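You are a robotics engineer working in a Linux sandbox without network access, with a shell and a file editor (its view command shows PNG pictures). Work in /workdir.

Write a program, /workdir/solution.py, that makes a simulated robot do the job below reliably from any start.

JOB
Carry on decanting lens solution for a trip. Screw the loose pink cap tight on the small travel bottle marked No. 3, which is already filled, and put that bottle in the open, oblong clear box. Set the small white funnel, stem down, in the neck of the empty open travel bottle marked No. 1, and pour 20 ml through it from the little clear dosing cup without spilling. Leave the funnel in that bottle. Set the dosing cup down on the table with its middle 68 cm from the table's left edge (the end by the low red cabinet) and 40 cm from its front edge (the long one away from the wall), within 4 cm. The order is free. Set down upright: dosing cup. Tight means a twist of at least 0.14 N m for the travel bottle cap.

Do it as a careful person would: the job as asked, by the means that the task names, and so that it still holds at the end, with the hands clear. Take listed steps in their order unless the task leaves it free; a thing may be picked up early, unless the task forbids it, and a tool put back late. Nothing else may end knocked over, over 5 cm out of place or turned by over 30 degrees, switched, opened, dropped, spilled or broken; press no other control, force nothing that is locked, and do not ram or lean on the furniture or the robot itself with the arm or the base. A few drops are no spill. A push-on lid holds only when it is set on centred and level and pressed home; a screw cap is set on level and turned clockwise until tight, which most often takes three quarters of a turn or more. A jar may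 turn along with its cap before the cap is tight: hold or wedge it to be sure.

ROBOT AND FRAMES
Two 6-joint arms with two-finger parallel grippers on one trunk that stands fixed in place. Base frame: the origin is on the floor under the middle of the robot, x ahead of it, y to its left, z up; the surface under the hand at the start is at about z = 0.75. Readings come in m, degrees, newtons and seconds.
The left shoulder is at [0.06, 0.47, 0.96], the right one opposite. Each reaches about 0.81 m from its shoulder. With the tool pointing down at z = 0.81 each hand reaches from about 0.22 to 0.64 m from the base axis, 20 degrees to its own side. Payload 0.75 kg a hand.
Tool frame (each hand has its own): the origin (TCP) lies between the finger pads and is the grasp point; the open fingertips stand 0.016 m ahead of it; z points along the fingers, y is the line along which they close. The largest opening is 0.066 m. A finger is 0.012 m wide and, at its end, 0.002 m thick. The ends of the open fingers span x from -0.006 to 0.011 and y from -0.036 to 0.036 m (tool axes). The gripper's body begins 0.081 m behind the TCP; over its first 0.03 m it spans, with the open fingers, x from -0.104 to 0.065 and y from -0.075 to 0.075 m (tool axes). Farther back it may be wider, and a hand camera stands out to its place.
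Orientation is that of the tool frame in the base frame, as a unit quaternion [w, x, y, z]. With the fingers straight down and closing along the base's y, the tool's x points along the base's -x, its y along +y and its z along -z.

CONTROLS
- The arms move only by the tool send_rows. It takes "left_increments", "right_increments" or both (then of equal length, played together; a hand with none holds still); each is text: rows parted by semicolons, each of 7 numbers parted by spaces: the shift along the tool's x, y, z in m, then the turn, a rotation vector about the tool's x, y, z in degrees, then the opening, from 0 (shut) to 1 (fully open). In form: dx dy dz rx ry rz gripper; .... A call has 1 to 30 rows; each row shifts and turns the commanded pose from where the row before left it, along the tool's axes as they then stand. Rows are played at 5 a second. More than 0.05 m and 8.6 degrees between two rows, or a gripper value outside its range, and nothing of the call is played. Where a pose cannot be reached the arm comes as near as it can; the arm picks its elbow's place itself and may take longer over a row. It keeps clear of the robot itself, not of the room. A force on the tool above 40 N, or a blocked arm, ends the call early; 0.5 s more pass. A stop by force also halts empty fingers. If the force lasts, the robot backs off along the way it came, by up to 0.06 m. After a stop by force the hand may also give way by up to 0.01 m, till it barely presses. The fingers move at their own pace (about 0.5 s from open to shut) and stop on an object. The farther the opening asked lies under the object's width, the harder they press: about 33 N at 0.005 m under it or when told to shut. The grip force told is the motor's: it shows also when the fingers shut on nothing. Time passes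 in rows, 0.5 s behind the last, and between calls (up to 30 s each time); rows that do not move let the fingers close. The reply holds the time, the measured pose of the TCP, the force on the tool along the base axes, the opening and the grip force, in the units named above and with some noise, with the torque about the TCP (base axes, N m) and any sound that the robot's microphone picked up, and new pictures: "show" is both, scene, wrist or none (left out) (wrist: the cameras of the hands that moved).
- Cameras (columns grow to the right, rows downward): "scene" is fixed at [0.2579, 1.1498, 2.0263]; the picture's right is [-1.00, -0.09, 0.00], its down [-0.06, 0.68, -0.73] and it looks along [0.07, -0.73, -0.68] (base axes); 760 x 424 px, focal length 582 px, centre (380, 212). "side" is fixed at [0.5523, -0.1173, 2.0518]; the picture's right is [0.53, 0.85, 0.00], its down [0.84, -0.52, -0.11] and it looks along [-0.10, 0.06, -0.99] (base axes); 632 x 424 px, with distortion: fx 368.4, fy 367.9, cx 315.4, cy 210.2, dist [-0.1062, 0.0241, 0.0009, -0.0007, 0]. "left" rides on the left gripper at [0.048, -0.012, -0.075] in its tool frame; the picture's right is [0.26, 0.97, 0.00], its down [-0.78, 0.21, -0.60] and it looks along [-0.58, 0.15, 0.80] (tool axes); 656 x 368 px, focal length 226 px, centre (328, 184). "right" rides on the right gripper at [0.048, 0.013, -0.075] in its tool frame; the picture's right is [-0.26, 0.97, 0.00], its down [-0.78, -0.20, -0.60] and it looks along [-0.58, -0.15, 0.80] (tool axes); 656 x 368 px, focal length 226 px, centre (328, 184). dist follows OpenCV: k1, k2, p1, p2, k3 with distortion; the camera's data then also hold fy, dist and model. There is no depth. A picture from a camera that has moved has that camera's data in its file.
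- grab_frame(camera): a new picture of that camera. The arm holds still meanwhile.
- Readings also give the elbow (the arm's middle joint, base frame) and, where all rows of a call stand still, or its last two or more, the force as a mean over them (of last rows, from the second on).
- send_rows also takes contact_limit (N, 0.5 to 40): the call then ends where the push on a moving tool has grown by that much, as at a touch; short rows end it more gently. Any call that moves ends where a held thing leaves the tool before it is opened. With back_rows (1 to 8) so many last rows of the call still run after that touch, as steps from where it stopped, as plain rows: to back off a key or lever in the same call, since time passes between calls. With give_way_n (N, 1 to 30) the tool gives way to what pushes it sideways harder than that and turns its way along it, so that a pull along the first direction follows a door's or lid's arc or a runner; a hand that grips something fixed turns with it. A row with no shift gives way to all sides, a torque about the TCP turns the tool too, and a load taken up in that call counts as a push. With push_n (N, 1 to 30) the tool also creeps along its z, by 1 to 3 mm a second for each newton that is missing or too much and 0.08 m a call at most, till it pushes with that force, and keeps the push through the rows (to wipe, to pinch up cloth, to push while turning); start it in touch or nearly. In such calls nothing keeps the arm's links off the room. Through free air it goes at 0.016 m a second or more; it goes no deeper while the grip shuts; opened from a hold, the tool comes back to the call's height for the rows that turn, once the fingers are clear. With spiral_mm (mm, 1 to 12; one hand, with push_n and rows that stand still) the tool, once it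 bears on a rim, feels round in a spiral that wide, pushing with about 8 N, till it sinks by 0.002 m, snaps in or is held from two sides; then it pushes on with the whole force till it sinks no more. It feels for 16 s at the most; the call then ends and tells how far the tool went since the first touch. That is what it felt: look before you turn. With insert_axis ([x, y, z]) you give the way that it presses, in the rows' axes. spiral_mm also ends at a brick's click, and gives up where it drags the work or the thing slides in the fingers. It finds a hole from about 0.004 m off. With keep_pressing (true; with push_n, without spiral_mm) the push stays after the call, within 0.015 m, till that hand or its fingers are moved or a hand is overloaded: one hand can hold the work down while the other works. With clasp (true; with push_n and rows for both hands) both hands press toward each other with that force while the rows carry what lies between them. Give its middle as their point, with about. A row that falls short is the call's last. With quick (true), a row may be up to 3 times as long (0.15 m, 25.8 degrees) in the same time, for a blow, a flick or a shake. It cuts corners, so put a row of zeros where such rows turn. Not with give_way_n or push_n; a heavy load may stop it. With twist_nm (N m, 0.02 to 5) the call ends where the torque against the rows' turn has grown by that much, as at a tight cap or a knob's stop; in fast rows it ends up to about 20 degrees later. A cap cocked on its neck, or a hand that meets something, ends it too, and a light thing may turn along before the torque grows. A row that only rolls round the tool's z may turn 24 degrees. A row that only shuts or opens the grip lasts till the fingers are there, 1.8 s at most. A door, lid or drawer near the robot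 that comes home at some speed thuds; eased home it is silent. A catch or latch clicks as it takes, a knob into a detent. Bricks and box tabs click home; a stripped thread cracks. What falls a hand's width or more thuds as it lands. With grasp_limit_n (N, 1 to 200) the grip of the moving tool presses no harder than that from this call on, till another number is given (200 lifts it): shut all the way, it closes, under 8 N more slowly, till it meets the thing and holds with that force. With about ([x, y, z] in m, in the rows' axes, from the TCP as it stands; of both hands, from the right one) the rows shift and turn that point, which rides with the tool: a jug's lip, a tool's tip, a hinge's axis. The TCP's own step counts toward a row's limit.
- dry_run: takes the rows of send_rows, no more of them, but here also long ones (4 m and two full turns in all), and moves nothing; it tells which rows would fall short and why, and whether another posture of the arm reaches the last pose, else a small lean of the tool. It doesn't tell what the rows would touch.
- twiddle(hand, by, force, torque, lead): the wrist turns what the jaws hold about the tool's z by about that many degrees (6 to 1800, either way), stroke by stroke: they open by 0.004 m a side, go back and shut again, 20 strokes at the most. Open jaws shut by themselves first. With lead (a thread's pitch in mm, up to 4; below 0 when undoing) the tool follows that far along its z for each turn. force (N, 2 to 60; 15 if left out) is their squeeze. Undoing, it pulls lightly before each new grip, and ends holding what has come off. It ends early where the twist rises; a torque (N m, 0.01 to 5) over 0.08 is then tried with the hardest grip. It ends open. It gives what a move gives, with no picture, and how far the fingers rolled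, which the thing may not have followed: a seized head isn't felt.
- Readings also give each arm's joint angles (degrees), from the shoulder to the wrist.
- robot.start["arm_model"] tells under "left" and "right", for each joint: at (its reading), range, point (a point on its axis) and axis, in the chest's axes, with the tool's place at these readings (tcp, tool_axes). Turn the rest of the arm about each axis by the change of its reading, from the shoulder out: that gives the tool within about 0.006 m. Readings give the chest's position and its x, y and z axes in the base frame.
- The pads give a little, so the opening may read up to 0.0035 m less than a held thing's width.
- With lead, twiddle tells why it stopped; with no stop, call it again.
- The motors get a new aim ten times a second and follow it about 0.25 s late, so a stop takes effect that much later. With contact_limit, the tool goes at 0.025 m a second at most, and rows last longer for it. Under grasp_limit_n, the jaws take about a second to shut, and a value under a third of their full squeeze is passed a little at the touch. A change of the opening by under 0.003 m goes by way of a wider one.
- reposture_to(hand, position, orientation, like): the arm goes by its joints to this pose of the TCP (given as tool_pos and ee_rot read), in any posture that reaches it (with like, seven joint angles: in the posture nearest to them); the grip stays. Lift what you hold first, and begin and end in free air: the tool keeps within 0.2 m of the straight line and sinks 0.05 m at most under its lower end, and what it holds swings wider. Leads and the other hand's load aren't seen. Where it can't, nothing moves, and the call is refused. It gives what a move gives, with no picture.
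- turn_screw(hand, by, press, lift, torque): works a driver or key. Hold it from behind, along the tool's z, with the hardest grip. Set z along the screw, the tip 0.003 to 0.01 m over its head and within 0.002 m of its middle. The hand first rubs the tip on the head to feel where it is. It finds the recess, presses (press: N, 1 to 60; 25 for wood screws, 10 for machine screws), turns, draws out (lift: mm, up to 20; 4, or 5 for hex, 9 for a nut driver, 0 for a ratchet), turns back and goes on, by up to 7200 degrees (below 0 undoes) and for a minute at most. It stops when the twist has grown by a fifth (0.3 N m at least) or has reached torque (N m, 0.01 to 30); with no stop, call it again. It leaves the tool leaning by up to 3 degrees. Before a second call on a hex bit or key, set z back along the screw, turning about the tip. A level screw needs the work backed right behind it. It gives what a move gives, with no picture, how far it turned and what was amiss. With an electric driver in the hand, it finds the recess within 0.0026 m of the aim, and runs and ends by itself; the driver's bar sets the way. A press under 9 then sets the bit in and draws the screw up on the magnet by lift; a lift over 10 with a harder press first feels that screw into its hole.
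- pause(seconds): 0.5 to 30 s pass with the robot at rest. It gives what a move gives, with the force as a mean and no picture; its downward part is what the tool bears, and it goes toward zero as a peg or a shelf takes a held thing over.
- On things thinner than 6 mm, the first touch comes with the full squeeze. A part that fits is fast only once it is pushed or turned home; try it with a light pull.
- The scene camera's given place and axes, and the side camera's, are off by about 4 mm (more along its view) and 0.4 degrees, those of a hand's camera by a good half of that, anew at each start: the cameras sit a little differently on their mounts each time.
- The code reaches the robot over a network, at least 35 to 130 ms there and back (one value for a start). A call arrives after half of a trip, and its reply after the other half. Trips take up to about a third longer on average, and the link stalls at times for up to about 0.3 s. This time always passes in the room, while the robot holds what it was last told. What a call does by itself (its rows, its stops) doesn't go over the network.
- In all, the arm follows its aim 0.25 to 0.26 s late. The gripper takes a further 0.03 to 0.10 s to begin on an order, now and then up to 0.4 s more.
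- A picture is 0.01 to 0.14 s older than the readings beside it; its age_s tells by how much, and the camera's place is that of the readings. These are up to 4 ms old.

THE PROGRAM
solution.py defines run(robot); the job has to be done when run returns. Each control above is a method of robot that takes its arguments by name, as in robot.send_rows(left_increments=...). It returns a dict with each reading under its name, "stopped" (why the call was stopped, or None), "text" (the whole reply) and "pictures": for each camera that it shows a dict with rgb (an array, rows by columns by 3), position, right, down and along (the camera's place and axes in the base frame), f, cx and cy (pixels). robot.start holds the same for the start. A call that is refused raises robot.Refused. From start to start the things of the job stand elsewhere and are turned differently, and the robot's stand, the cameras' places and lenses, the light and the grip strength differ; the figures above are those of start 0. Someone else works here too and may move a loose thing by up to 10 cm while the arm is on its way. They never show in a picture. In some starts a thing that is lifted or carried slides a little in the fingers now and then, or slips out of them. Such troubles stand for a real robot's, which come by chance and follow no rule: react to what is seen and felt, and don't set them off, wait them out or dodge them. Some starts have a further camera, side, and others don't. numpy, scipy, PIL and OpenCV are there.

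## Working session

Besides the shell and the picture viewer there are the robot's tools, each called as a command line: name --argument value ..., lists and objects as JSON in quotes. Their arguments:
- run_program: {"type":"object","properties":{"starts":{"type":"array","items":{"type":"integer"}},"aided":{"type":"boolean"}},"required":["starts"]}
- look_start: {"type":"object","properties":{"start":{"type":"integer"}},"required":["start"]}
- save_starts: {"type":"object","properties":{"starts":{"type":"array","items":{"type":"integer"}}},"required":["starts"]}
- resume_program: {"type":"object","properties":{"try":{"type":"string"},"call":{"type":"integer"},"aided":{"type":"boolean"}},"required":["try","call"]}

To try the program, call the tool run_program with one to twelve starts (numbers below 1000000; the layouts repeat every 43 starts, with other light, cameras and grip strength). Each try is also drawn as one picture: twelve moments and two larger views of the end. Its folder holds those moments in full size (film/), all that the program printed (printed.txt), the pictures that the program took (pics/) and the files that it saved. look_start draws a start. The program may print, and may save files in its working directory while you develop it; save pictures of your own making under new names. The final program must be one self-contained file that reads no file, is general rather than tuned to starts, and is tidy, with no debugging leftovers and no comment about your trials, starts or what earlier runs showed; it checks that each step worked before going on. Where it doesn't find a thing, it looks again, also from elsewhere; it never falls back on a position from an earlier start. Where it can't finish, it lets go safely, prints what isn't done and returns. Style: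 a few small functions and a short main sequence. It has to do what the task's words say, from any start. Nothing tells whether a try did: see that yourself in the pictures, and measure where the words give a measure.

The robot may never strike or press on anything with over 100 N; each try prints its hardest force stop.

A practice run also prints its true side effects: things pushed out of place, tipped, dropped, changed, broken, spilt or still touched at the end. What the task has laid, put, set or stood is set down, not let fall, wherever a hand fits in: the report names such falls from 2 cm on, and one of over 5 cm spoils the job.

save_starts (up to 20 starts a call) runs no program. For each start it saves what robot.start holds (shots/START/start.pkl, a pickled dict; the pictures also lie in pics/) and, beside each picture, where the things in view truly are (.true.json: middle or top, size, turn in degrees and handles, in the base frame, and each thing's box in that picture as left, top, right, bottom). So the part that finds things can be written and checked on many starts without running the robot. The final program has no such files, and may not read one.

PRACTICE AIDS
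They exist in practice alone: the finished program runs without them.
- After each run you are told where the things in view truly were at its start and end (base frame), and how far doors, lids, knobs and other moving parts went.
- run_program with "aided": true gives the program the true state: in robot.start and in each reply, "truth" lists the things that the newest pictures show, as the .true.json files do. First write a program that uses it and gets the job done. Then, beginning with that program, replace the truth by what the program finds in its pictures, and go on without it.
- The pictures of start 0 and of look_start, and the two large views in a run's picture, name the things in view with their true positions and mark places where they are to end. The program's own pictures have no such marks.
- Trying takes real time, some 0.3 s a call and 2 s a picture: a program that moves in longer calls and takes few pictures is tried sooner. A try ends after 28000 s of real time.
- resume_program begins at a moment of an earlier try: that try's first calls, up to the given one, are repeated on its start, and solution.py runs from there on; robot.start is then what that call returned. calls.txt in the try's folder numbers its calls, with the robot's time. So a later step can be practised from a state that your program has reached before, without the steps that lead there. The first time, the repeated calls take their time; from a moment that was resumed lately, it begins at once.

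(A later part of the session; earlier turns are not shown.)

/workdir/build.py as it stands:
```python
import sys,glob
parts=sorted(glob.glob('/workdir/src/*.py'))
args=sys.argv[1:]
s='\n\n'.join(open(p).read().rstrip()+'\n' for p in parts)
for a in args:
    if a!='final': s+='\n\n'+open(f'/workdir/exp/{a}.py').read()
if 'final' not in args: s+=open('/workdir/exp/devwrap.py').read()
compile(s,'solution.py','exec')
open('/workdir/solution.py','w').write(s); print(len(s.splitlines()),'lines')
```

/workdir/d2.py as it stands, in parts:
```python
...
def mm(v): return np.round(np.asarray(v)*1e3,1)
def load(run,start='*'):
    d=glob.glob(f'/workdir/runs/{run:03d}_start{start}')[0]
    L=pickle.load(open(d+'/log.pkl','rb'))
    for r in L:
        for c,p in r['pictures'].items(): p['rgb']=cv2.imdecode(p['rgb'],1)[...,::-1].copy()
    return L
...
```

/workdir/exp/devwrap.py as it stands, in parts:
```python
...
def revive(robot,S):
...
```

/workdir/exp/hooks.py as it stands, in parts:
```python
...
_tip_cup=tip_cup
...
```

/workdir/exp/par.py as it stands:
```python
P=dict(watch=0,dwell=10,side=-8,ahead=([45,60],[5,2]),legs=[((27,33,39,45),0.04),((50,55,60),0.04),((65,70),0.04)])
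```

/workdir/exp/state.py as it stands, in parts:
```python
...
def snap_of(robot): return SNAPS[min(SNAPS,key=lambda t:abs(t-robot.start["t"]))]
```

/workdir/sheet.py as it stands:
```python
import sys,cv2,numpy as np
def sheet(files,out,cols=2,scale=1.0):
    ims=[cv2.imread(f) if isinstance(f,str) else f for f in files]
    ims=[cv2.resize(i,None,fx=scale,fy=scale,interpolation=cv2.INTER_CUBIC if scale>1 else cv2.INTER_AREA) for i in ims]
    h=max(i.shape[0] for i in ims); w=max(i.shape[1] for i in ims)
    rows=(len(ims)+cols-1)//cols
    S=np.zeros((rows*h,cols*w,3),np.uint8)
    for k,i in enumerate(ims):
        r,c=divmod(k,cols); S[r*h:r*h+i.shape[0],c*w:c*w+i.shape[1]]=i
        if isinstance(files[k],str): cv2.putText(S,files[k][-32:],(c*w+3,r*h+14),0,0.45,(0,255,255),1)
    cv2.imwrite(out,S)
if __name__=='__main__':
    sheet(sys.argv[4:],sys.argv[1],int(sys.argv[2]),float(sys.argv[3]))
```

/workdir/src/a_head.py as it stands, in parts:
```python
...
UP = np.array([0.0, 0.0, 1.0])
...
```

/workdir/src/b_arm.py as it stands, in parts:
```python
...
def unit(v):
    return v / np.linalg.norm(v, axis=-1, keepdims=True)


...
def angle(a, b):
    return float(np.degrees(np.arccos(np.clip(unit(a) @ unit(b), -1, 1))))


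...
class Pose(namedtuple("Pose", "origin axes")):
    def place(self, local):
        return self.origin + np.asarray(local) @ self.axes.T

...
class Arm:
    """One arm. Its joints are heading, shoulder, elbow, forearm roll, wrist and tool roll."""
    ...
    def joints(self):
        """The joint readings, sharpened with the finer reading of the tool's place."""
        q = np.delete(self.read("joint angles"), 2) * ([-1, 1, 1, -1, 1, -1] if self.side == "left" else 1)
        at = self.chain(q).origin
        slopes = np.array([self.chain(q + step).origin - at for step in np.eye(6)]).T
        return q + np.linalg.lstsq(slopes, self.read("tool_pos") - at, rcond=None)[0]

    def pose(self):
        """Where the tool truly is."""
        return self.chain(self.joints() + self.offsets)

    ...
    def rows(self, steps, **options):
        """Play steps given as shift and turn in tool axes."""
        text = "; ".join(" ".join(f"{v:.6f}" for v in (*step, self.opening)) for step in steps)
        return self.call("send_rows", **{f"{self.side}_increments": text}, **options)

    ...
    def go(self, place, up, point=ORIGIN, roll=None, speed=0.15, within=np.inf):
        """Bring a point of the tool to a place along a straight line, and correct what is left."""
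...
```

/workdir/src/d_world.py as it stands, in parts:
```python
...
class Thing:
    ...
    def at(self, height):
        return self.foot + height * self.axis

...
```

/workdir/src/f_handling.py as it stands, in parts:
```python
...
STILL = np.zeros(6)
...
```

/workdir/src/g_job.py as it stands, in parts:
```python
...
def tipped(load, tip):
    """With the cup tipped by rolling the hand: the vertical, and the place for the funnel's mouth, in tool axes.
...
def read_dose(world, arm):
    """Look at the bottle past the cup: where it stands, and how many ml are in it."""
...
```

View /workdir/runs/059_start26/pour.jpg

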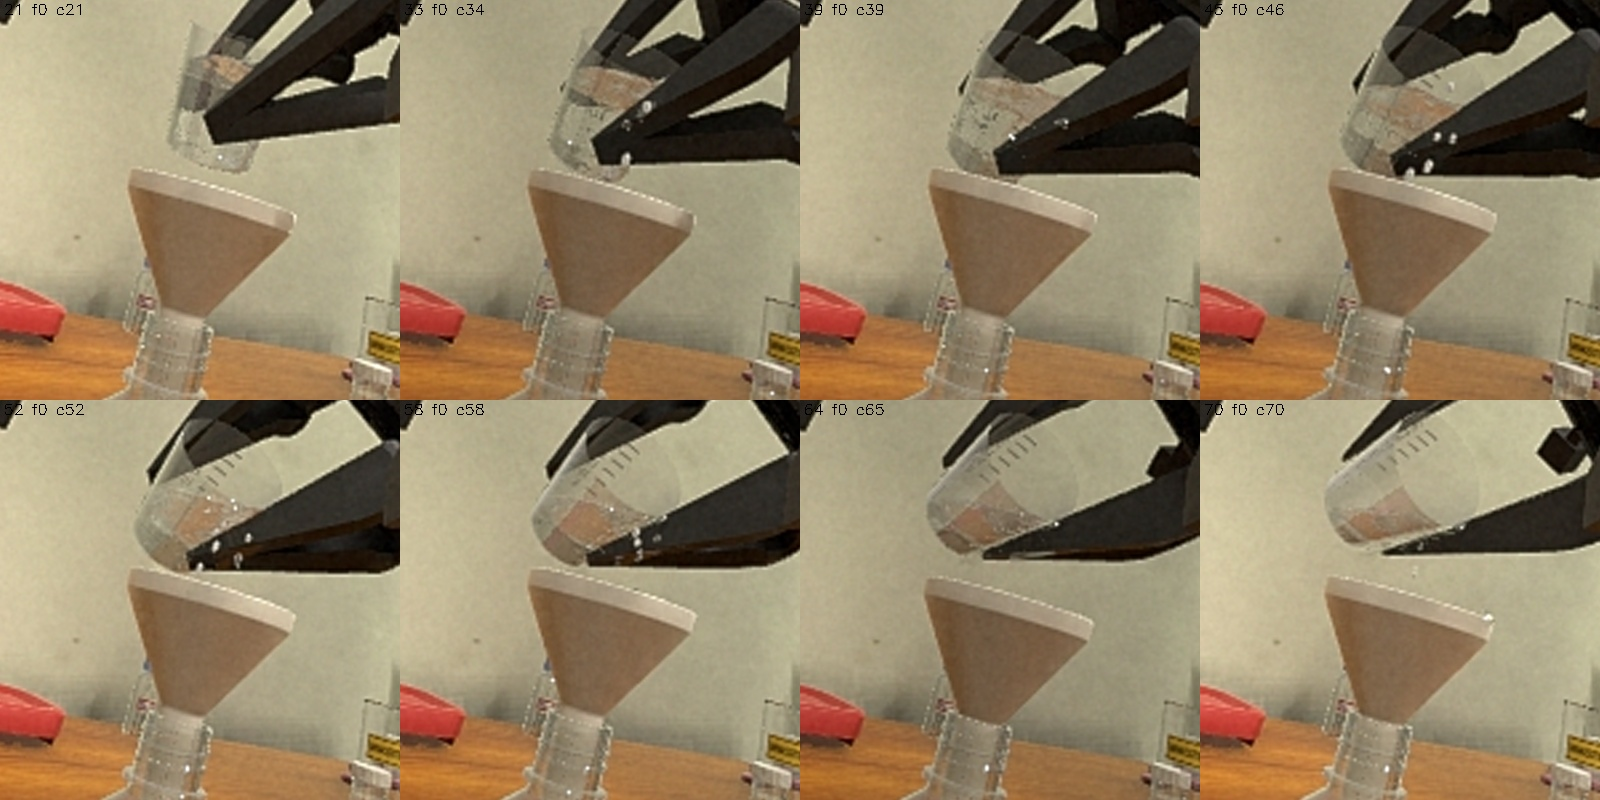

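```bash
cd /workdir; cat > exp/e21.py <<'E'
def run(robot):
    w=revive(robot,snap_of(robot)); arm=w.right; b=w.funnelled
    mouth=b.at(b.height)+AHEAD*np.array([-0.93,0.37,0])/1e3+SIDE*np.array([0.37,0.93,0])/1e3
    _tip_cup(arm,mouth,70); d=[read_dose(w,arm)]
    mouth=b.at(b.height)
    for tip in (0,21,45,62,70,76,82,88): arm.go(mouth, *tipped(arm.load, tip), speed=0.04 if tip>62 else 0.1)
    arm.rows([STILL] * 15)
    for tip in (55, 28, 0): arm.go(mouth + 0.008 * UP, *tipped(arm.load, tip), speed=0.1)
    print(AHEAD,SIDE,np.round(d+[read_dose(w,arm)],1))
E
echo "AHEAD,SIDE=0,0" > exp/par.py; python3 build.py common hooks state e21 par
```

```text
1632 lines
```

resume_program --try "056_start26" --call 373 --aided true

```text
start 26: the program ran to its end; ended at 932 s after 30 calls; force stops 0; side effects: dosing cup is still touched; picture: runs/060_start26/film.png
truly, at the start (base frame, m): travel bottle middle [0.436, 0.273, 0.79], turned 1.0 degrees; travel box middle [0.532, 0.138, 0.78], turned 90.0 degrees; small funnel middle [0.262, 0.102, 0.778], turned -53.0 degrees; travel bottle middle [0.47, -0.019, 0.79], turned 66.0 degrees; dosing cup middle [0.459, -0.119, 0.771], turned 5.0 degrees; table top [0.615, -0.02, 0.75], turned -90.0 degrees; travel bottle cap middle [0.33, 0.19, 0.761], turned -90.0 degrees
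truly, at the end (base frame, m): travel bottle middle [0.534, 0.138, 0.794], turned -88.0 degrees; travel box middle [0.532, 0.138, 0.78], turned 90.0 degrees; small funnel middle [0.47, -0.019, 0.833], turned -174.0 degrees; travel bottle middle [0.47, -0.019, 0.79], turned 66.0 degrees; dosing cup middle [0.386, -0.109, 0.901], turned 12.0 degrees; table top [0.615, -0.02, 0.75], turned -90.0 degrees; travel bottle cap middle [0.534, 0.138, 0.827], turned 7.0 degrees
0 0 [20.  23.8]
```

```bash
cd /workdir; echo "AHEAD,SIDE=8,0" > exp/par.py; python3 build.py common hooks state e21 par
```

```text
1632 lines
```

resume_program --try "056_start26" --call 373 --aided true

```text
start 26: the program ran to its end; ended at 931 s after 30 calls; force stops 0; side effects: dosing cup is still touched; picture: runs/061_start26/film.png
truly, at the start (base frame, m): travel bottle middle [0.436, 0.273, 0.79], turned 1.0 degrees; travel box middle [0.532, 0.138, 0.78], turned 90.0 degrees; small funnel middle [0.262, 0.102, 0.778], turned -53.0 degrees; travel bottle middle [0.47, -0.019, 0.79], turned 66.0 degrees; dosing cup middle [0.459, -0.119, 0.771], turned 5.0 degrees; table top [0.615, -0.02, 0.75], turned -90.0 degrees; travel bottle cap middle [0.33, 0.19, 0.761], turned -90.0 degrees
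truly, at the end (base frame, m): travel bottle middle [0.534, 0.138, 0.794], turned -88.0 degrees; travel box middle [0.532, 0.138, 0.78], turned 90.0 degrees; small funnel middle [0.47, -0.019, 0.833], turned -174.0 degrees; travel bottle middle [0.47, -0.019, 0.79], turned 66.0 degrees; dosing cup middle [0.386, -0.111, 0.901], turned 12.0 degrees; table top [0.615, -0.02, 0.75], turned -90.0 degrees; travel bottle cap middle [0.534, 0.138, 0.827], turned 7.0 degrees
8 0 [21.2 24.3]
```

```bash
cd /workdir; echo "AHEAD,SIDE=-6,0" > exp/par.py; python3 build.py common hooks state e21 par
```

```text
1632 lines
```

resume_program --try "056_start26" --call 373 --aided true

```text
start 26: the program ran to its end; ended at 932 s after 30 calls; force stops 0; side effects: dosing cup is still touched; picture: runs/062_start26/film.png
truly, at the start (base frame, m): travel bottle middle [0.436, 0.273, 0.79], turned 1.0 degrees; travel box middle [0.532, 0.138, 0.78], turned 90.0 degrees; small funnel middle [0.262, 0.102, 0.778], turned -53.0 degrees; travel bottle middle [0.47, -0.019, 0.79], turned 66.0 degrees; dosing cup middle [0.459, -0.119, 0.771], turned 5.0 degrees; table top [0.615, -0.02, 0.75], turned -90.0 degrees; travel bottle cap middle [0.33, 0.19, 0.761], turned -90.0 degrees
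truly, at the end (base frame, m): travel bottle middle [0.534, 0.138, 0.794], turned -88.0 degrees; travel box middle [0.532, 0.138, 0.78], turned 90.0 degrees; small funnel middle [0.47, -0.019, 0.833], turned -174.0 degrees; travel bottle middle [0.47, -0.019, 0.79], turned 66.0 degrees; dosing cup middle [0.386, -0.111, 0.901], turned 12.0 degrees; table top [0.615, -0.02, 0.75], turned -90.0 degrees; travel bottle cap middle [0.534, 0.138, 0.827], turned 7.0 degrees
-6 0 [21.2 24.5]
```

```bash
cd /workdir; cat > t58.py <<'E'
from d2 import *
for run,a0,a1 in ((56,373,387),(60,0,14),(61,0,14)):
    L=pickle.load(open(f'runs/{run:03d}_start26/log.pkl','rb')); print(run)
    for k in range(a0+1,a1):
        r=L[k]; a=Arm.__new__(Arm); a.side='right'; a.readings=r; a.shoulder=np.array([0.06,-0.47,0.96]); a.offsets=np.array(r['arms']['right']['offsets']); W=r.get('world'); ld=W['arms']['right']['load']
        t=a.pose(); up=t.axes@ld[2]; top=t.place(ld[1])+0.041*up; dh=unit(up*up[2]-UP+1e-9); lip=top+0.0204*dh; mouth=np.array(W['feet']['funnelled'][0])+0.108*UP
        n=r['args'].get('right_increments','').count(';')+1
        print(' ',k,'dt%.1f'%(r['t']-L[k-1]['t']),'n',n,'tip %.0f'%angle(up,UP),mm(lip-mouth),np.round(a.joints(),1),r['right_wrist_force'])
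E
python3 t58.py | cut -c1-150 | head -45
```

```text
56
  374 dt4.4 n 16 tip 1 [13.  14.2 58. ] [49.5 29.7 92.1 -0.1  7.9 -1.2] [-13.0, -13.1, 0.0]
  375 dt1.0 n 2 tip 0 [-20.3  -4.3  59.8] [49.3 29.7 92.3  0.9  6.9 -2.5] [8.3, 11.5, -0.2]
  376 dt4.7 n 20 tip 12 [-7.9  6.8 52.5] [ 48.   30.3  92.    1.2   6.5 -18.3] [-7.0, -5.2, 4.6]
  377 dt3.8 n 16 tip 21 [-4.4  2.6 46.8] [ 47.3  30.5  91.6  -0.5   7.3 -28.3] [-4.3, -4.7, 3.4]
  378 dt4.8 n 21 tip 33 [-2.9  1.2 36.1] [ 47.1  31.5  91.1  -0.9   6.4 -44.2] [-9.4, -6.8, 3.6]
  379 dt5.1 n 22 tip 45 [-5.1  1.2 27.9] [ 47.3  32.   90.4  -0.3   7.1 -61.8] [-6.6, -6.4, 3.5]
  380 dt5.2 n 23 tip 58 [-4.2  1.5 24. ] [ 47.5  32.3  89.6  -0.7   7.1 -79.3] [-11.0, -15.5, 1.5]
  381 dt5.6 n 25 tip 70 [-4.8 -0.2 20.6] [ 47.7  32.3  89.   -0.3   8.3 -98.6] [3.9, 2.1, -2.3]
  382 dt3.6 n 15 tip 70 [-4.8  0.4 21.3] [ 47.8  32.3  88.9  -0.3   8.3 -98.6] [3.8, 1.9, -2.9]
  383 dt3.3 n 13 tip 55 [-5.4  2.2 26.1] [ 47.4  32.2  89.5   1.5   7.9 -77.8] [10.7, 10.9, -4.9]
  384 dt4.6 n 20 tip 28 [-4.7  2.9 49.4] [ 47.2  30.2  90.9   1.6   8.  -40.5] [12.4, 12.9, -5.2]
  385 dt4.4 n 19 tip 1 [ 7.3 16.4 66. ] [49.2 28.7 92.2 -1.   8.6 -0.6] [10.4, 9.1, -5.2]
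  386 dt3.3 n 13 tip 0 [ -89.9 -109.5   62.6] [ 49.7  11.1 122.9  -2.5  -5.4   1.7] [8.5, 12.0, -6.3]
60
  1 dt0.9 n 1 tip 0 [-62.8 -84.9  60.4] [ 49.1  11.1 123.1  -2.4  -5.2   1.5] [1.4, 1.5, 4.3]
  2 dt3.8 n 16 tip 1 [15.  13.1 55.9] [49.3 29.9 92.1 -0.   7.7 -1.3] [-12.0, -13.7, 1.3]
  3 dt4.6 n 20 tip 12 [-8.4  6.9 51.3] [ 48.1  30.2  92.   -0.7   6.8 -16.4] [-5.2, -6.6, 4.0]
  4 dt3.7 n 15 tip 21 [-4.4  2.2 47.5] [ 47.3  30.4  91.6  -1.1   7.5 -27.8] [-12.7, -13.4, 0.0]
  5 dt4.8 n 21 tip 33 [-3.   1.7 37.9] [ 47.2  31.4  91.   -1.3   6.5 -43.6] [-7.6, -8.7, 3.7]
  6 dt5.1 n 22 tip 45 [-5.7  1.1 27.9] [ 47.3  31.9  90.6   0.7   6.9 -63.2] [-9.2, -11.7, 2.3]
  7 dt5.2 n 23 tip 57 [-5.6  1.2 24. ] [ 47.5  32.2  89.8  -0.6   7.3 -79.2] [-12.3, -11.9, 0.0]
  8 dt5.6 n 25 tip 70 [-4.  -0.5 21.9] [ 47.7  32.2  89.   -1.9   8.1 -97.2] [-4.2, -6.8, -4.8]
  9 dt3.6 n 15 tip 70 [-3.4  0.5 23.5] [ 47.8  32.2  88.8  -1.9   8.1 -97.2] [-2.8, -4.4, -3.5]
  10 dt3.4 n 13 tip 55 [-5.   1.6 26.8] [ 47.5  32.1  89.5  -1.1   8.  -75.1] [11.5, 11.8, -4.7]
  11 dt4.6 n 20 tip 28 [-4.8  2.6 46.5] [ 47.3  30.4  91.1  -0.7   7.7 -37.9] [8.8, 11.1, -6.2]
  12 dt4.4 n 19 tip 0 [ 4.7 19.3 67.9] [49.2 28.8 91.9 -0.1  8.5 -1.5] [9.8, 11.8, -6.2]
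  13 dt0.8 n 1 tip 0 [ 4.6 19.3 68. ] [49.2 28.7 91.9 -0.1  8.5 -1.5] [9.7, 10.6, -6.2]
61
  1 dt0.9 n 1 tip 0 [-62.8 -84.9  60.4] [ 49.1  11.1 123.1  -2.4  -5.2   1.5] [1.4, 1.5, 4.3]
  2 dt3.6 n 15 tip 1 [-1.2 21.  56.3] [49.9 29.4 93.1 -1.   6.9 -0.6] [-11.2, -14.0, 1.3]
  3 dt4.6 n 20 tip 12 [-15.5  10.5  52.5] [ 48.8  29.8  92.5  -0.    6.6 -17.1] [-5.6, -5.2, 3.9]
  4 dt3.7 n 15 tip 21 [-10.9   5.4  47.8] [ 48.1  30.1  92.2  -2.1   6.8 -26.9] [-5.8, -6.0, 3.1]
  5 dt4.8 n 21 tip 33 [-10.7   4.6  36.8] [ 47.8  31.   91.8   1.1   6.1 -46.5] [-7.6, -10.5, 1.4]
  6 dt5.0 n 22 tip 45 [-12.3   3.5  28.7] [ 47.9  31.4  91.3   0.3   6.7 -62.4] [-10.9, -14.1, 1.5]
  7 dt5.2 n 23 tip 58 [-13.1   5.8  25.5] [ 48.3  31.8  90.6   2.    6.3 -82.1] [-6.5, -5.3, 2.4]
  8 dt5.7 n 25 tip 70 [-12.1   3.3  21.9] [ 48.5  31.7  90.    0.    7.3 -98.8] [-0.8, -2.1, -3.4]
  9 dt3.6 n 15 tip 70 [-11.1   3.5  22.9] [ 48.5  31.8  89.7  -2.5   7.6 -96.6] [-2.9, -5.4, -3.9]
  10 dt3.2 n 13 tip 55 [-13.8   3.4  24.7] [ 48.1  31.6  90.4   1.3   8.1 -78. ] [12.3, 14.6, -4.5]
  11 dt4.6 n 20 tip 28 [-10.5   4.4  47.6] [ 47.9  29.9  91.7  -2.7   7.6 -35.9] [12.2, 12.0, -5.5]
  12 dt4.5 n 19 tip 1 [-7.4 21.7 66.7] [49.9 28.3 92.8 -1.   8.2 -0.8] [12.0, 15.5, -3.8]
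  13 dt0.8 n 1 tip 0 [-5.  21.5 66.7] [49.9 28.3 92.8 -0.9  8.2 -0.8] [12.4, 14.1, -3.9]
```

View /workdir/runs/058_start26/film.png

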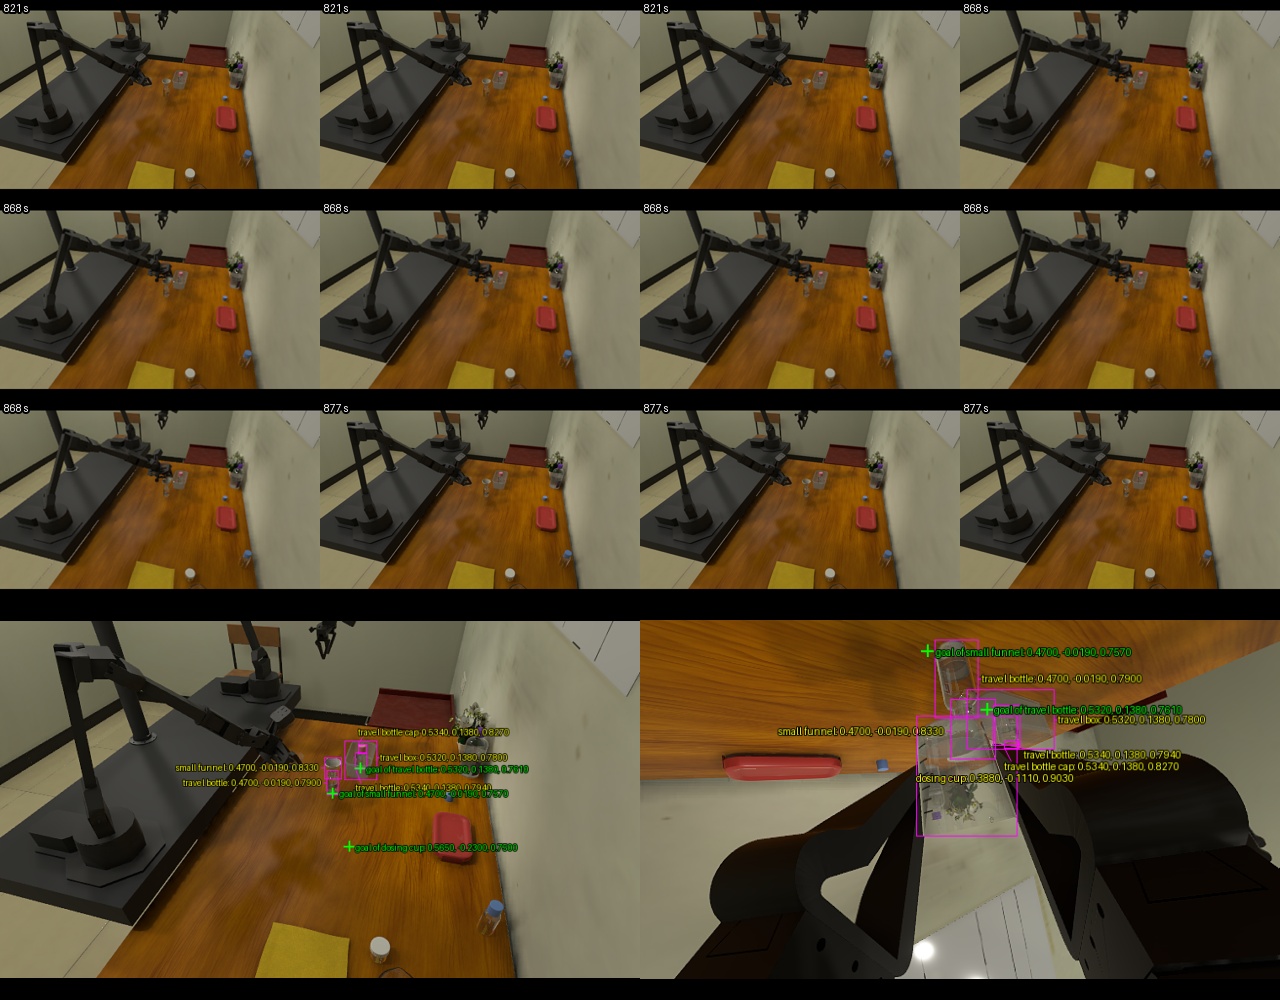

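```bash
cd /workdir && wc -l src/*.py && cat src/a_head.py src/b_arm.py
```

```text
   43 src/a_head.py
  308 src/b_arm.py
  269 src/c_vision.py
  158 src/d_world.py
  227 src/e_search.py
  196 src/f_handling.py
  231 src/g_job.py
 1432 total
"""Cap and pack the filled travel bottle, fill the empty one through the funnel, park the cup.

The wood has almost no blue in it, so clear, white and pink things stand out in the blue
channel, and their outlines are fitted there. Every sighting also calibrates the joint
readings, so that the hands go where the cameras see things. Lengths are in m, angles in degrees.
"""
from collections import namedtuple
from contextlib import suppress
from copy import copy
from itertools import product

import cv2
import numpy as np
from scipy.ndimage import map_coordinates
from scipy.optimize import least_squares, minimize
from scipy.spatial.transform import Rotation

TABLE = 0.75
SAFE = 0.125  # the height over the table from which on nothing is in the way
STAND = (0.175, 0.084)  # the front of the robot's stand, and its height over the table
UP = np.array([0.0, 0.0, 1.0])
ORIGIN = np.zeros(3)

# Outlines of the round things as (radius, height), from the foot up.
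CAP = np.array([(12.8, 0), (12.8, 21.4), (12.3, 22)]) / 1000
CUP = np.array([(15.5, 0), (20.4, 41)]) / 1000
CUP_TAPER = 2 * (CUP[1, 0] - CUP[0, 0]) / CUP[1, 1]
FUNNEL = np.array([(4.9, 0), (6, 24.8), (24.5, 51), (25.3, 56)]) / 1000
BOTTLE = np.array([(15.7, 0), (16.7, 2), (16.7, 52.4), (15.7, 55.2), (9.3, 61), (9.3, 79)]) / 1000
CAPPED = np.vstack([BOTTLE[:4], [0.0128, 0.058], CAP[1:] + [0, 0.063]])
FUNNELLED = np.vstack([BOTTLE, FUNNEL[2:] + [0, 0.052]])
ML_PER_M = 875  # of liquid in a bottle
BOX_RIM, BOX_FLOOR = np.array([(81, 45, 61), (70, 35, 0)]) / 1000  # half length, half width, height


class Trouble(Exception):
    """A step did not work out."""


class NoRoom(Trouble):
    """No way was found to reach a thing or a place."""


# ---------------------------------------------------------------- geometry

def about_y(degrees):
    c, s = np.cos(np.radians(degrees)), np.sin(np.radians(degrees))
    return np.array([[c, 0, s], [0, 1, 0], [-s, 0, c]])


def about_z(degrees):
    c, s = np.cos(np.radians(degrees)), np.sin(np.radians(degrees))
    return np.array([[c, -s, 0], [s, c, 0], [0, 0, 1]])


def unit(v):
    return v / np.linalg.norm(v, axis=-1, keepdims=True)


def apart(a, b):
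    """The level distance between two places."""
    return float(np.hypot(a[0] - b[0], a[1] - b[1]))


def angle(a, b):
    return float(np.degrees(np.arccos(np.clip(unit(a) @ unit(b), -1, 1))))


def on_table(xy, height=0.0):
    return np.array([xy[0], xy[1], TABLE + height])


def tilted(tilt, toward):
    """The direction that is tilted from the vertical toward another."""
    return about_z(np.degrees(np.arctan2(toward[1], toward[0]))) @ about_y(tilt) @ UP


class Pose(namedtuple("Pose", "origin axes")):
    def place(self, local):
        return self.origin + np.asarray(local) @ self.axes.T

    def local(self, place):
        return (np.asarray(place) - self.origin) @ self.axes

    def then(self, other):
        return Pose(self.place(other.origin), self.axes @ other.axes)

    def to(self, other):
        """The other pose as seen from this one."""
        return Pose(self.local(other.origin), self.axes.T @ other.axes)


def standing(foot, axis):
    """The pose of a round thing."""
    across = unit(np.cross(axis, [0.3, 0.9, 0.1]))
    return Pose(foot, np.transpose([across, np.cross(axis, across), axis]))


def given_camera(picture):
    return Pose(np.array(picture["position"]), np.transpose([picture[k] for k in ("right", "down", "along")]))


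# ---------------------------------------------------------------- arms

UPPER_ARM, FOREARM, HAND = np.array([0.06, 0.0, 0.3]), 0.3, 0.1997
JOINT_LOW = np.array([-170, -100, 32, -170, -100, -172])
JOINT_HIGH = np.array([170, 67, 172, 170, 120, 172])
ELBOW_BENT = 50  # with a straighter elbow, friction alone reads as a force that stops the arm
JOINT_DOUBT = np.array([1.2, 1.5, 1.5, 3.5, 2.5, 3.0])  # how far the readings may be off
LEAD_RISING = np.array([0.07, -0.25, 0.05, 0, 0.1, 0])  # how far a joint's aim has to lead it
LEAD_FALLING = np.array([-0.07, -1.6, -0.7, 0, -0.3, 0])

Load = namedtuple("Load", "thing foot up")  # a held thing, with its foot and axis in tool axes


def leaning(tilt, roll=0.0):
    """The vertical in the axes of a tool that leans outward from straight down and is rolled."""
    return (about_y(180 - tilt) @ about_z(roll))[2]


class Arm:
    """One arm. Its joints are heading, shoulder, elbow, forearm roll, wrist and tool roll."""

    def __init__(self, robot, side, readings):
        self.robot, self.side, self.readings = robot, side, readings
        self.shoulder = np.array([0.06, 0.47 if side == "left" else -0.47, 0.96])
        self.perch = self.shoulder + [0.27, 0, 0.26]  # where the wrist is out of the way
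        self.offsets = np.zeros(6)  # true joint angles less their readings
        self.camera = self.read_pose().to(given_camera(readings["pictures"][side]))  # in tool axes
        self.aim, self.synced = self.joints(), False
        self.up, self.roll, self.opening, self.load, self.gap = -UP, None, 1.0, None, None

    def read(self, name):
        return self.readings[f"{self.side}_{name}"]

    def chain(self, q):
        fore = about_z(q[0]) @ about_y(q[1] + q[2])
        axes = fore @ about_z(q[3]) @ about_y(q[4]) @ about_z(q[5])
        elbow = self.shoulder + about_z(q[0]) @ about_y(q[1]) @ UPPER_ARM
        return Pose(elbow + FOREARM * fore[:, 2] + HAND * axes[:, 2], axes)

    def read_pose(self):
        axes = Rotation.from_quat(np.roll(self.read("ee_rot"), -1)).as_matrix()
        return Pose(np.array(self.read("tool_pos")), axes)

    def joints(self):
        """The joint readings, sharpened with the finer reading of the tool's place."""
        q = np.delete(self.read("joint angles"), 2) * ([-1, 1, 1, -1, 1, -1] if self.side == "left" else 1)
        at = self.chain(q).origin
        slopes = np.array([self.chain(q + step).origin - at for step in np.eye(6)]).T
        return q + np.linalg.lstsq(slopes, self.read("tool_pos") - at, rcond=None)[0]

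    def pose(self):
        """Where the tool truly is."""
        return self.chain(self.joints() + self.offsets)

    def posture(self, place, up, point=ORIGIN, roll=None):
        """Joint readings that bring a point of the tool to a place with its direction `up` vertical.

        With `roll` the last joint is set and the forearm levels the tool. Without it the forearm
        stays unrolled, which lets the wrist pass through straight. None if it is out of reach.
        """
        tilt = angle(up, -UP)
        if roll is None and tilt < 12:
            roll = self.aim[5]
        q = np.zeros(6)
        q[0] = np.degrees(np.arctan2(*(place - self.shoulder)[1::-1]))
        q[5] = np.degrees(np.arctan2(up[1], -up[0])) if roll is None else roll
        axes = about_z(q[0]) @ about_y(180 - tilt) @ about_z(q[5])
        wrist = place - axes @ (point + HAND * UP) - self.shoulder
        if np.linalg.norm(wrist) > 0.615:
            return None
        span = min(np.linalg.norm(wrist), 0.595)
        bend = np.degrees(np.arccos(span / 0.606))
        q[1:3] = angle(wrist, UP) - bend - 11, 2 * bend + 11
        q[4] = 180 - tilt - q[1] - q[2]
        free = [0, 1, 2, 4, 5] if roll is None else [0, 1, 2, 3, 4]

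        def miss(q):
            tool = self.chain(q + self.offsets)
            return np.r_[tool.place(point) - place, 0.2 * (tool.axes @ up - UP)]

        for _ in range(12):
            error = miss(q)
            if np.linalg.norm(error) < 1e-5:
                return q if np.all((JOINT_LOW < q) & (q < JOINT_HIGH)) else None
            slopes = np.array([miss(q + 0.01 * np.eye(6)[j]) - error for j in free]).T / 0.01
            q[free] -= np.clip(np.linalg.lstsq(slopes, error, rcond=None)[0], -15, 15)
        return None

    def call(self, control, **arguments):
        reply = getattr(self.robot, control)(**arguments)
        self.readings.update(reply)
        if reply["stopped"] or "short" in reply["text"] or {"push_n", "twist_nm"} & set(arguments):
            self.forget_aim()
        return reply

    def forget_aim(self):
        self.aim, self.synced = self.joints(), False
        self.roll = None if self.roll is None else self.aim[5]

    def rows(self, steps, **options):
        """Play steps given as shift and turn in tool axes."""
        text = "; ".join(" ".join(f"{v:.6f}" for v in (*step, self.opening)) for step in steps)
        return self.call("send_rows", **{f"{self.side}_increments": text}, **options)

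    def sync(self):
        """Make the robot's own aim known again by naming it outright."""
        goal = self.aim * [1, 1, 1, abs(self.aim[3]) > 1.5, 1, 1]
        tool = self.chain(goal)
        like = np.insert(goal * ([-1, 1, 1, -1, 1, -1] if self.side == "left" else 1), 2, 0)
        self.call("reposture_to", hand=self.side, position=tool.origin.tolist(), like=like.tolist(),
                  orientation=np.roll(Rotation.from_matrix(tool.axes).as_quat(), 1).tolist())
        self.aim, self.synced = goal, True

    def step(self, start, end):
        """The row that leads from one posture to another."""
        step = self.chain(start).to(self.chain(end))
        return np.r_[step.origin, Rotation.from_matrix(step.axes).as_rotvec(degrees=True)]

    def follow(self, aims, speed):
        """Lead the aim through joint positions, starting and ending softly."""
        aims = np.vstack([self.aim, *(np.linspace(p, q, 2 + int(np.abs(p - q).max() / 8))[1:]
                                      for p, q in zip([self.aim, *aims], aims))])
        lengths = [max(*np.linalg.norm(self.step(p, q).reshape(2, 3), axis=1) * [1, 0.0065], 0.006 * np.abs(p - q).max())
                   for p, q in zip(aims, aims[1:])]
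        marks = np.r_[0, np.cumsum(np.add(lengths, 1e-6))]
        ends = np.linspace(0, marks[-1], 2 + int(marks[-1] / (3.8 * speed)))
        for start, end in zip(ends, ends[1:]):
            t = np.linspace(0, 1, 2 + int(1.5 * (end - start) / (0.2 * speed)))[1:]
            steps = []
            for mark in start + (end - start) * t * t * (3 - 2 * t):
                q = np.array([np.interp(mark, marks, column) for column in aims.T])
                if abs(q[4]) < 2 and mark < marks[-1]:
                    q[4] = np.copysign(2, q[4])  # the robot's own solver sticks at a straight wrist
                steps.append(self.step(self.aim, q))
                self.aim = q
            reply = self.rows(steps + [np.zeros(6)])
            if reply["stopped"] or "short" in reply["text"]:
                raise Trouble(f"the {self.side} arm was held up: {reply['stopped'] or 'out of reach'}")

    def glide(self, postures, speed=0.15):
        """Go through postures, aiming as far ahead of each joint as its friction needs."""
        if not self.synced:
            self.sync()
        now = self.joints()
        lag, aims = self.aim - now, []
        for goal in postures:
            lag = np.where(goal > now + 0.05, np.maximum(lag, LEAD_RISING), lag)
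            lag = np.where(goal < now - 0.05, np.minimum(lag, LEAD_FALLING), lag)
            aims.append(goal + lag * [1, 1, 1, 0, 1, 0])
            now = goal
        self.follow(aims, speed)

    def reach(self, place, up, point=ORIGIN, roll=None):
        posture = self.posture(place, up, point, roll)
        if posture is None:
            raise Trouble(f"the {self.side} arm cannot reach {np.round(place, 2)}")
        return posture

    def go(self, place, up, point=ORIGIN, roll=None, speed=0.15, within=np.inf):
        """Bring a point of the tool to a place along a straight line, and correct what is left."""
        goal, start = self.reach(place, up, point, roll), self.pose().place(point)
        count = int(np.linalg.norm(place - start) / 0.03) + 1
        alike = angle(up, self.up) < 5 and (roll is None) == (self.roll is None)
        way = [self.posture(start + t * (place - start), unit(self.up + t * (up - self.up)), point,
                            None if roll is None else self.aim[5] + t * (roll - self.aim[5]))
               for t in np.arange(1, count) / count if alike]
        self.up, self.roll = up, roll
        self.glide([q for q in way if q is not None] + [goal], speed)
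        for _ in range(4):
            if np.linalg.norm((self.pose().place(point) - place) * [1, 1, 0.6]) > within:
                self.glide([goal], speed)

    def move(self, place, point=ORIGIN, **manner):
        """Go to a place without turning the hand."""
        self.go(place, self.up, point, self.roll, **manner)

    def carry(self, foot, **manner):
        """Bring the load's foot to a place, with the load upright."""
        self.go(foot, self.load.up, self.load.foot, self.roll, **manner)

    def load_foot(self):
        return self.pose().place(self.load.foot)

    def hang(self, up):
        """How far the fingers or their load hang below the TCP."""
        return max(0.02, -self.load.foot @ up if self.load else 0)

    def rise(self):
        shortfall = TABLE + SAFE + self.hang(self.up) - self.pose().origin[2]
        if shortfall > 0.008:
            self.move(self.pose().origin + shortfall * UP, speed=0.1)

    def travel(self, place, up, point=ORIGIN, roll=None):
        """Go to a place by way of the safe height."""
        self.rise()
        shortfall = TABLE + SAFE + self.hang(up) + point @ up - place[2]
        self.go(place + max(shortfall, 0) * UP, up, point, roll, speed=0.12 if self.load else 0.2)
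        if shortfall > 0:
            self.move(place, point, speed=0.1)

    def turns_to(self, foot):
        """The turns of heading, shoulder and wrist that bring the load's foot to a place nearby."""
        q, joints = self.joints() + self.offsets, np.eye(6)[[0, 1, 4]]
        slopes = np.array([self.chain(q + 0.1 * joint).place(self.load.foot) - self.load_foot() for joint in joints]) / 0.1
        return np.linalg.solve(slopes.T, foot - self.load_foot()) @ joints

    def nudge(self, turns):
        self.follow([self.aim + turns], 0.03)

    def home_in(self, foot):
        """Sink the load's foot right through a place and a little beyond it.

        The elbow moves in jerks, so it rests. Heading and wrist take aim, and the shoulder does the rest.
        """
        self.carry(foot + 0.02 * UP, speed=0.04, within=0.004)
        for _ in range(40):
            turns = self.turns_to(foot)
            off = np.abs(turns) > [0.025, 1.0, 1, 1, 0.07, 1]
            if not off.any():
                break
            steps = 0.6 * turns + np.sign(turns) * [0.015, 0, 0, 0, 0.04, 0]
            steps[1] = np.clip(turns[1] - 0.8, 0, 0.3)
            self.nudge(steps * off)
        turns = self.joints() - self.aim  # or the other joints would creep on toward their aims
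        turns[1:3] = max(turns[1] - 0.4, 0) + self.turns_to(foot - 0.0055 * UP)[1], 0
        self.nudge(turns)

    def park(self):
        if not self.synced or apart(self.pose().place(-HAND * UP), self.perch) > 0.02:
            self.rise()
            self.sync()
            self.travel(self.perch, self.load.up if self.load else -UP, -HAND * UP, self.roll if self.load else 0)

    def view(self):
        picture = self.rows([np.zeros(6)], show="wrist")["pictures"][self.side]
        return View(picture, self.pose().then(self.camera))

    def grip(self, width, force=None):
        """Open the fingers to a width, or shut them with a force."""
        self.opening = min(width / 0.066, 1.0)
        self.rows([np.zeros(6)] * (8 if force else 3), **({"grasp_limit_n": force} if force else {}))
        self.gap = self.read("finger_gap")

    def balls(self, gap):
        """The hand as balls in tool axes: x, y, z and radius."""
        finger = np.linspace([0.003, gap / 2 + 0.001, 0.009, 0.008], [0, gap / 2 + 0.012, -0.065, 0.024], 6)
        rail = [[x, y, -0.1, 0.024] for x in (-0.015, 0.015) for y in np.linspace(-0.055, 0.055, 5)]
        return np.vstack([finger, finger * [1, -1, 1, 1], rail, [*self.camera.origin, 0.015],
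                          [-0.08, 0, -0.11, 0.035], [0, 0, -0.15, 0.04], [0, 0, -0.2, 0.04]])
```

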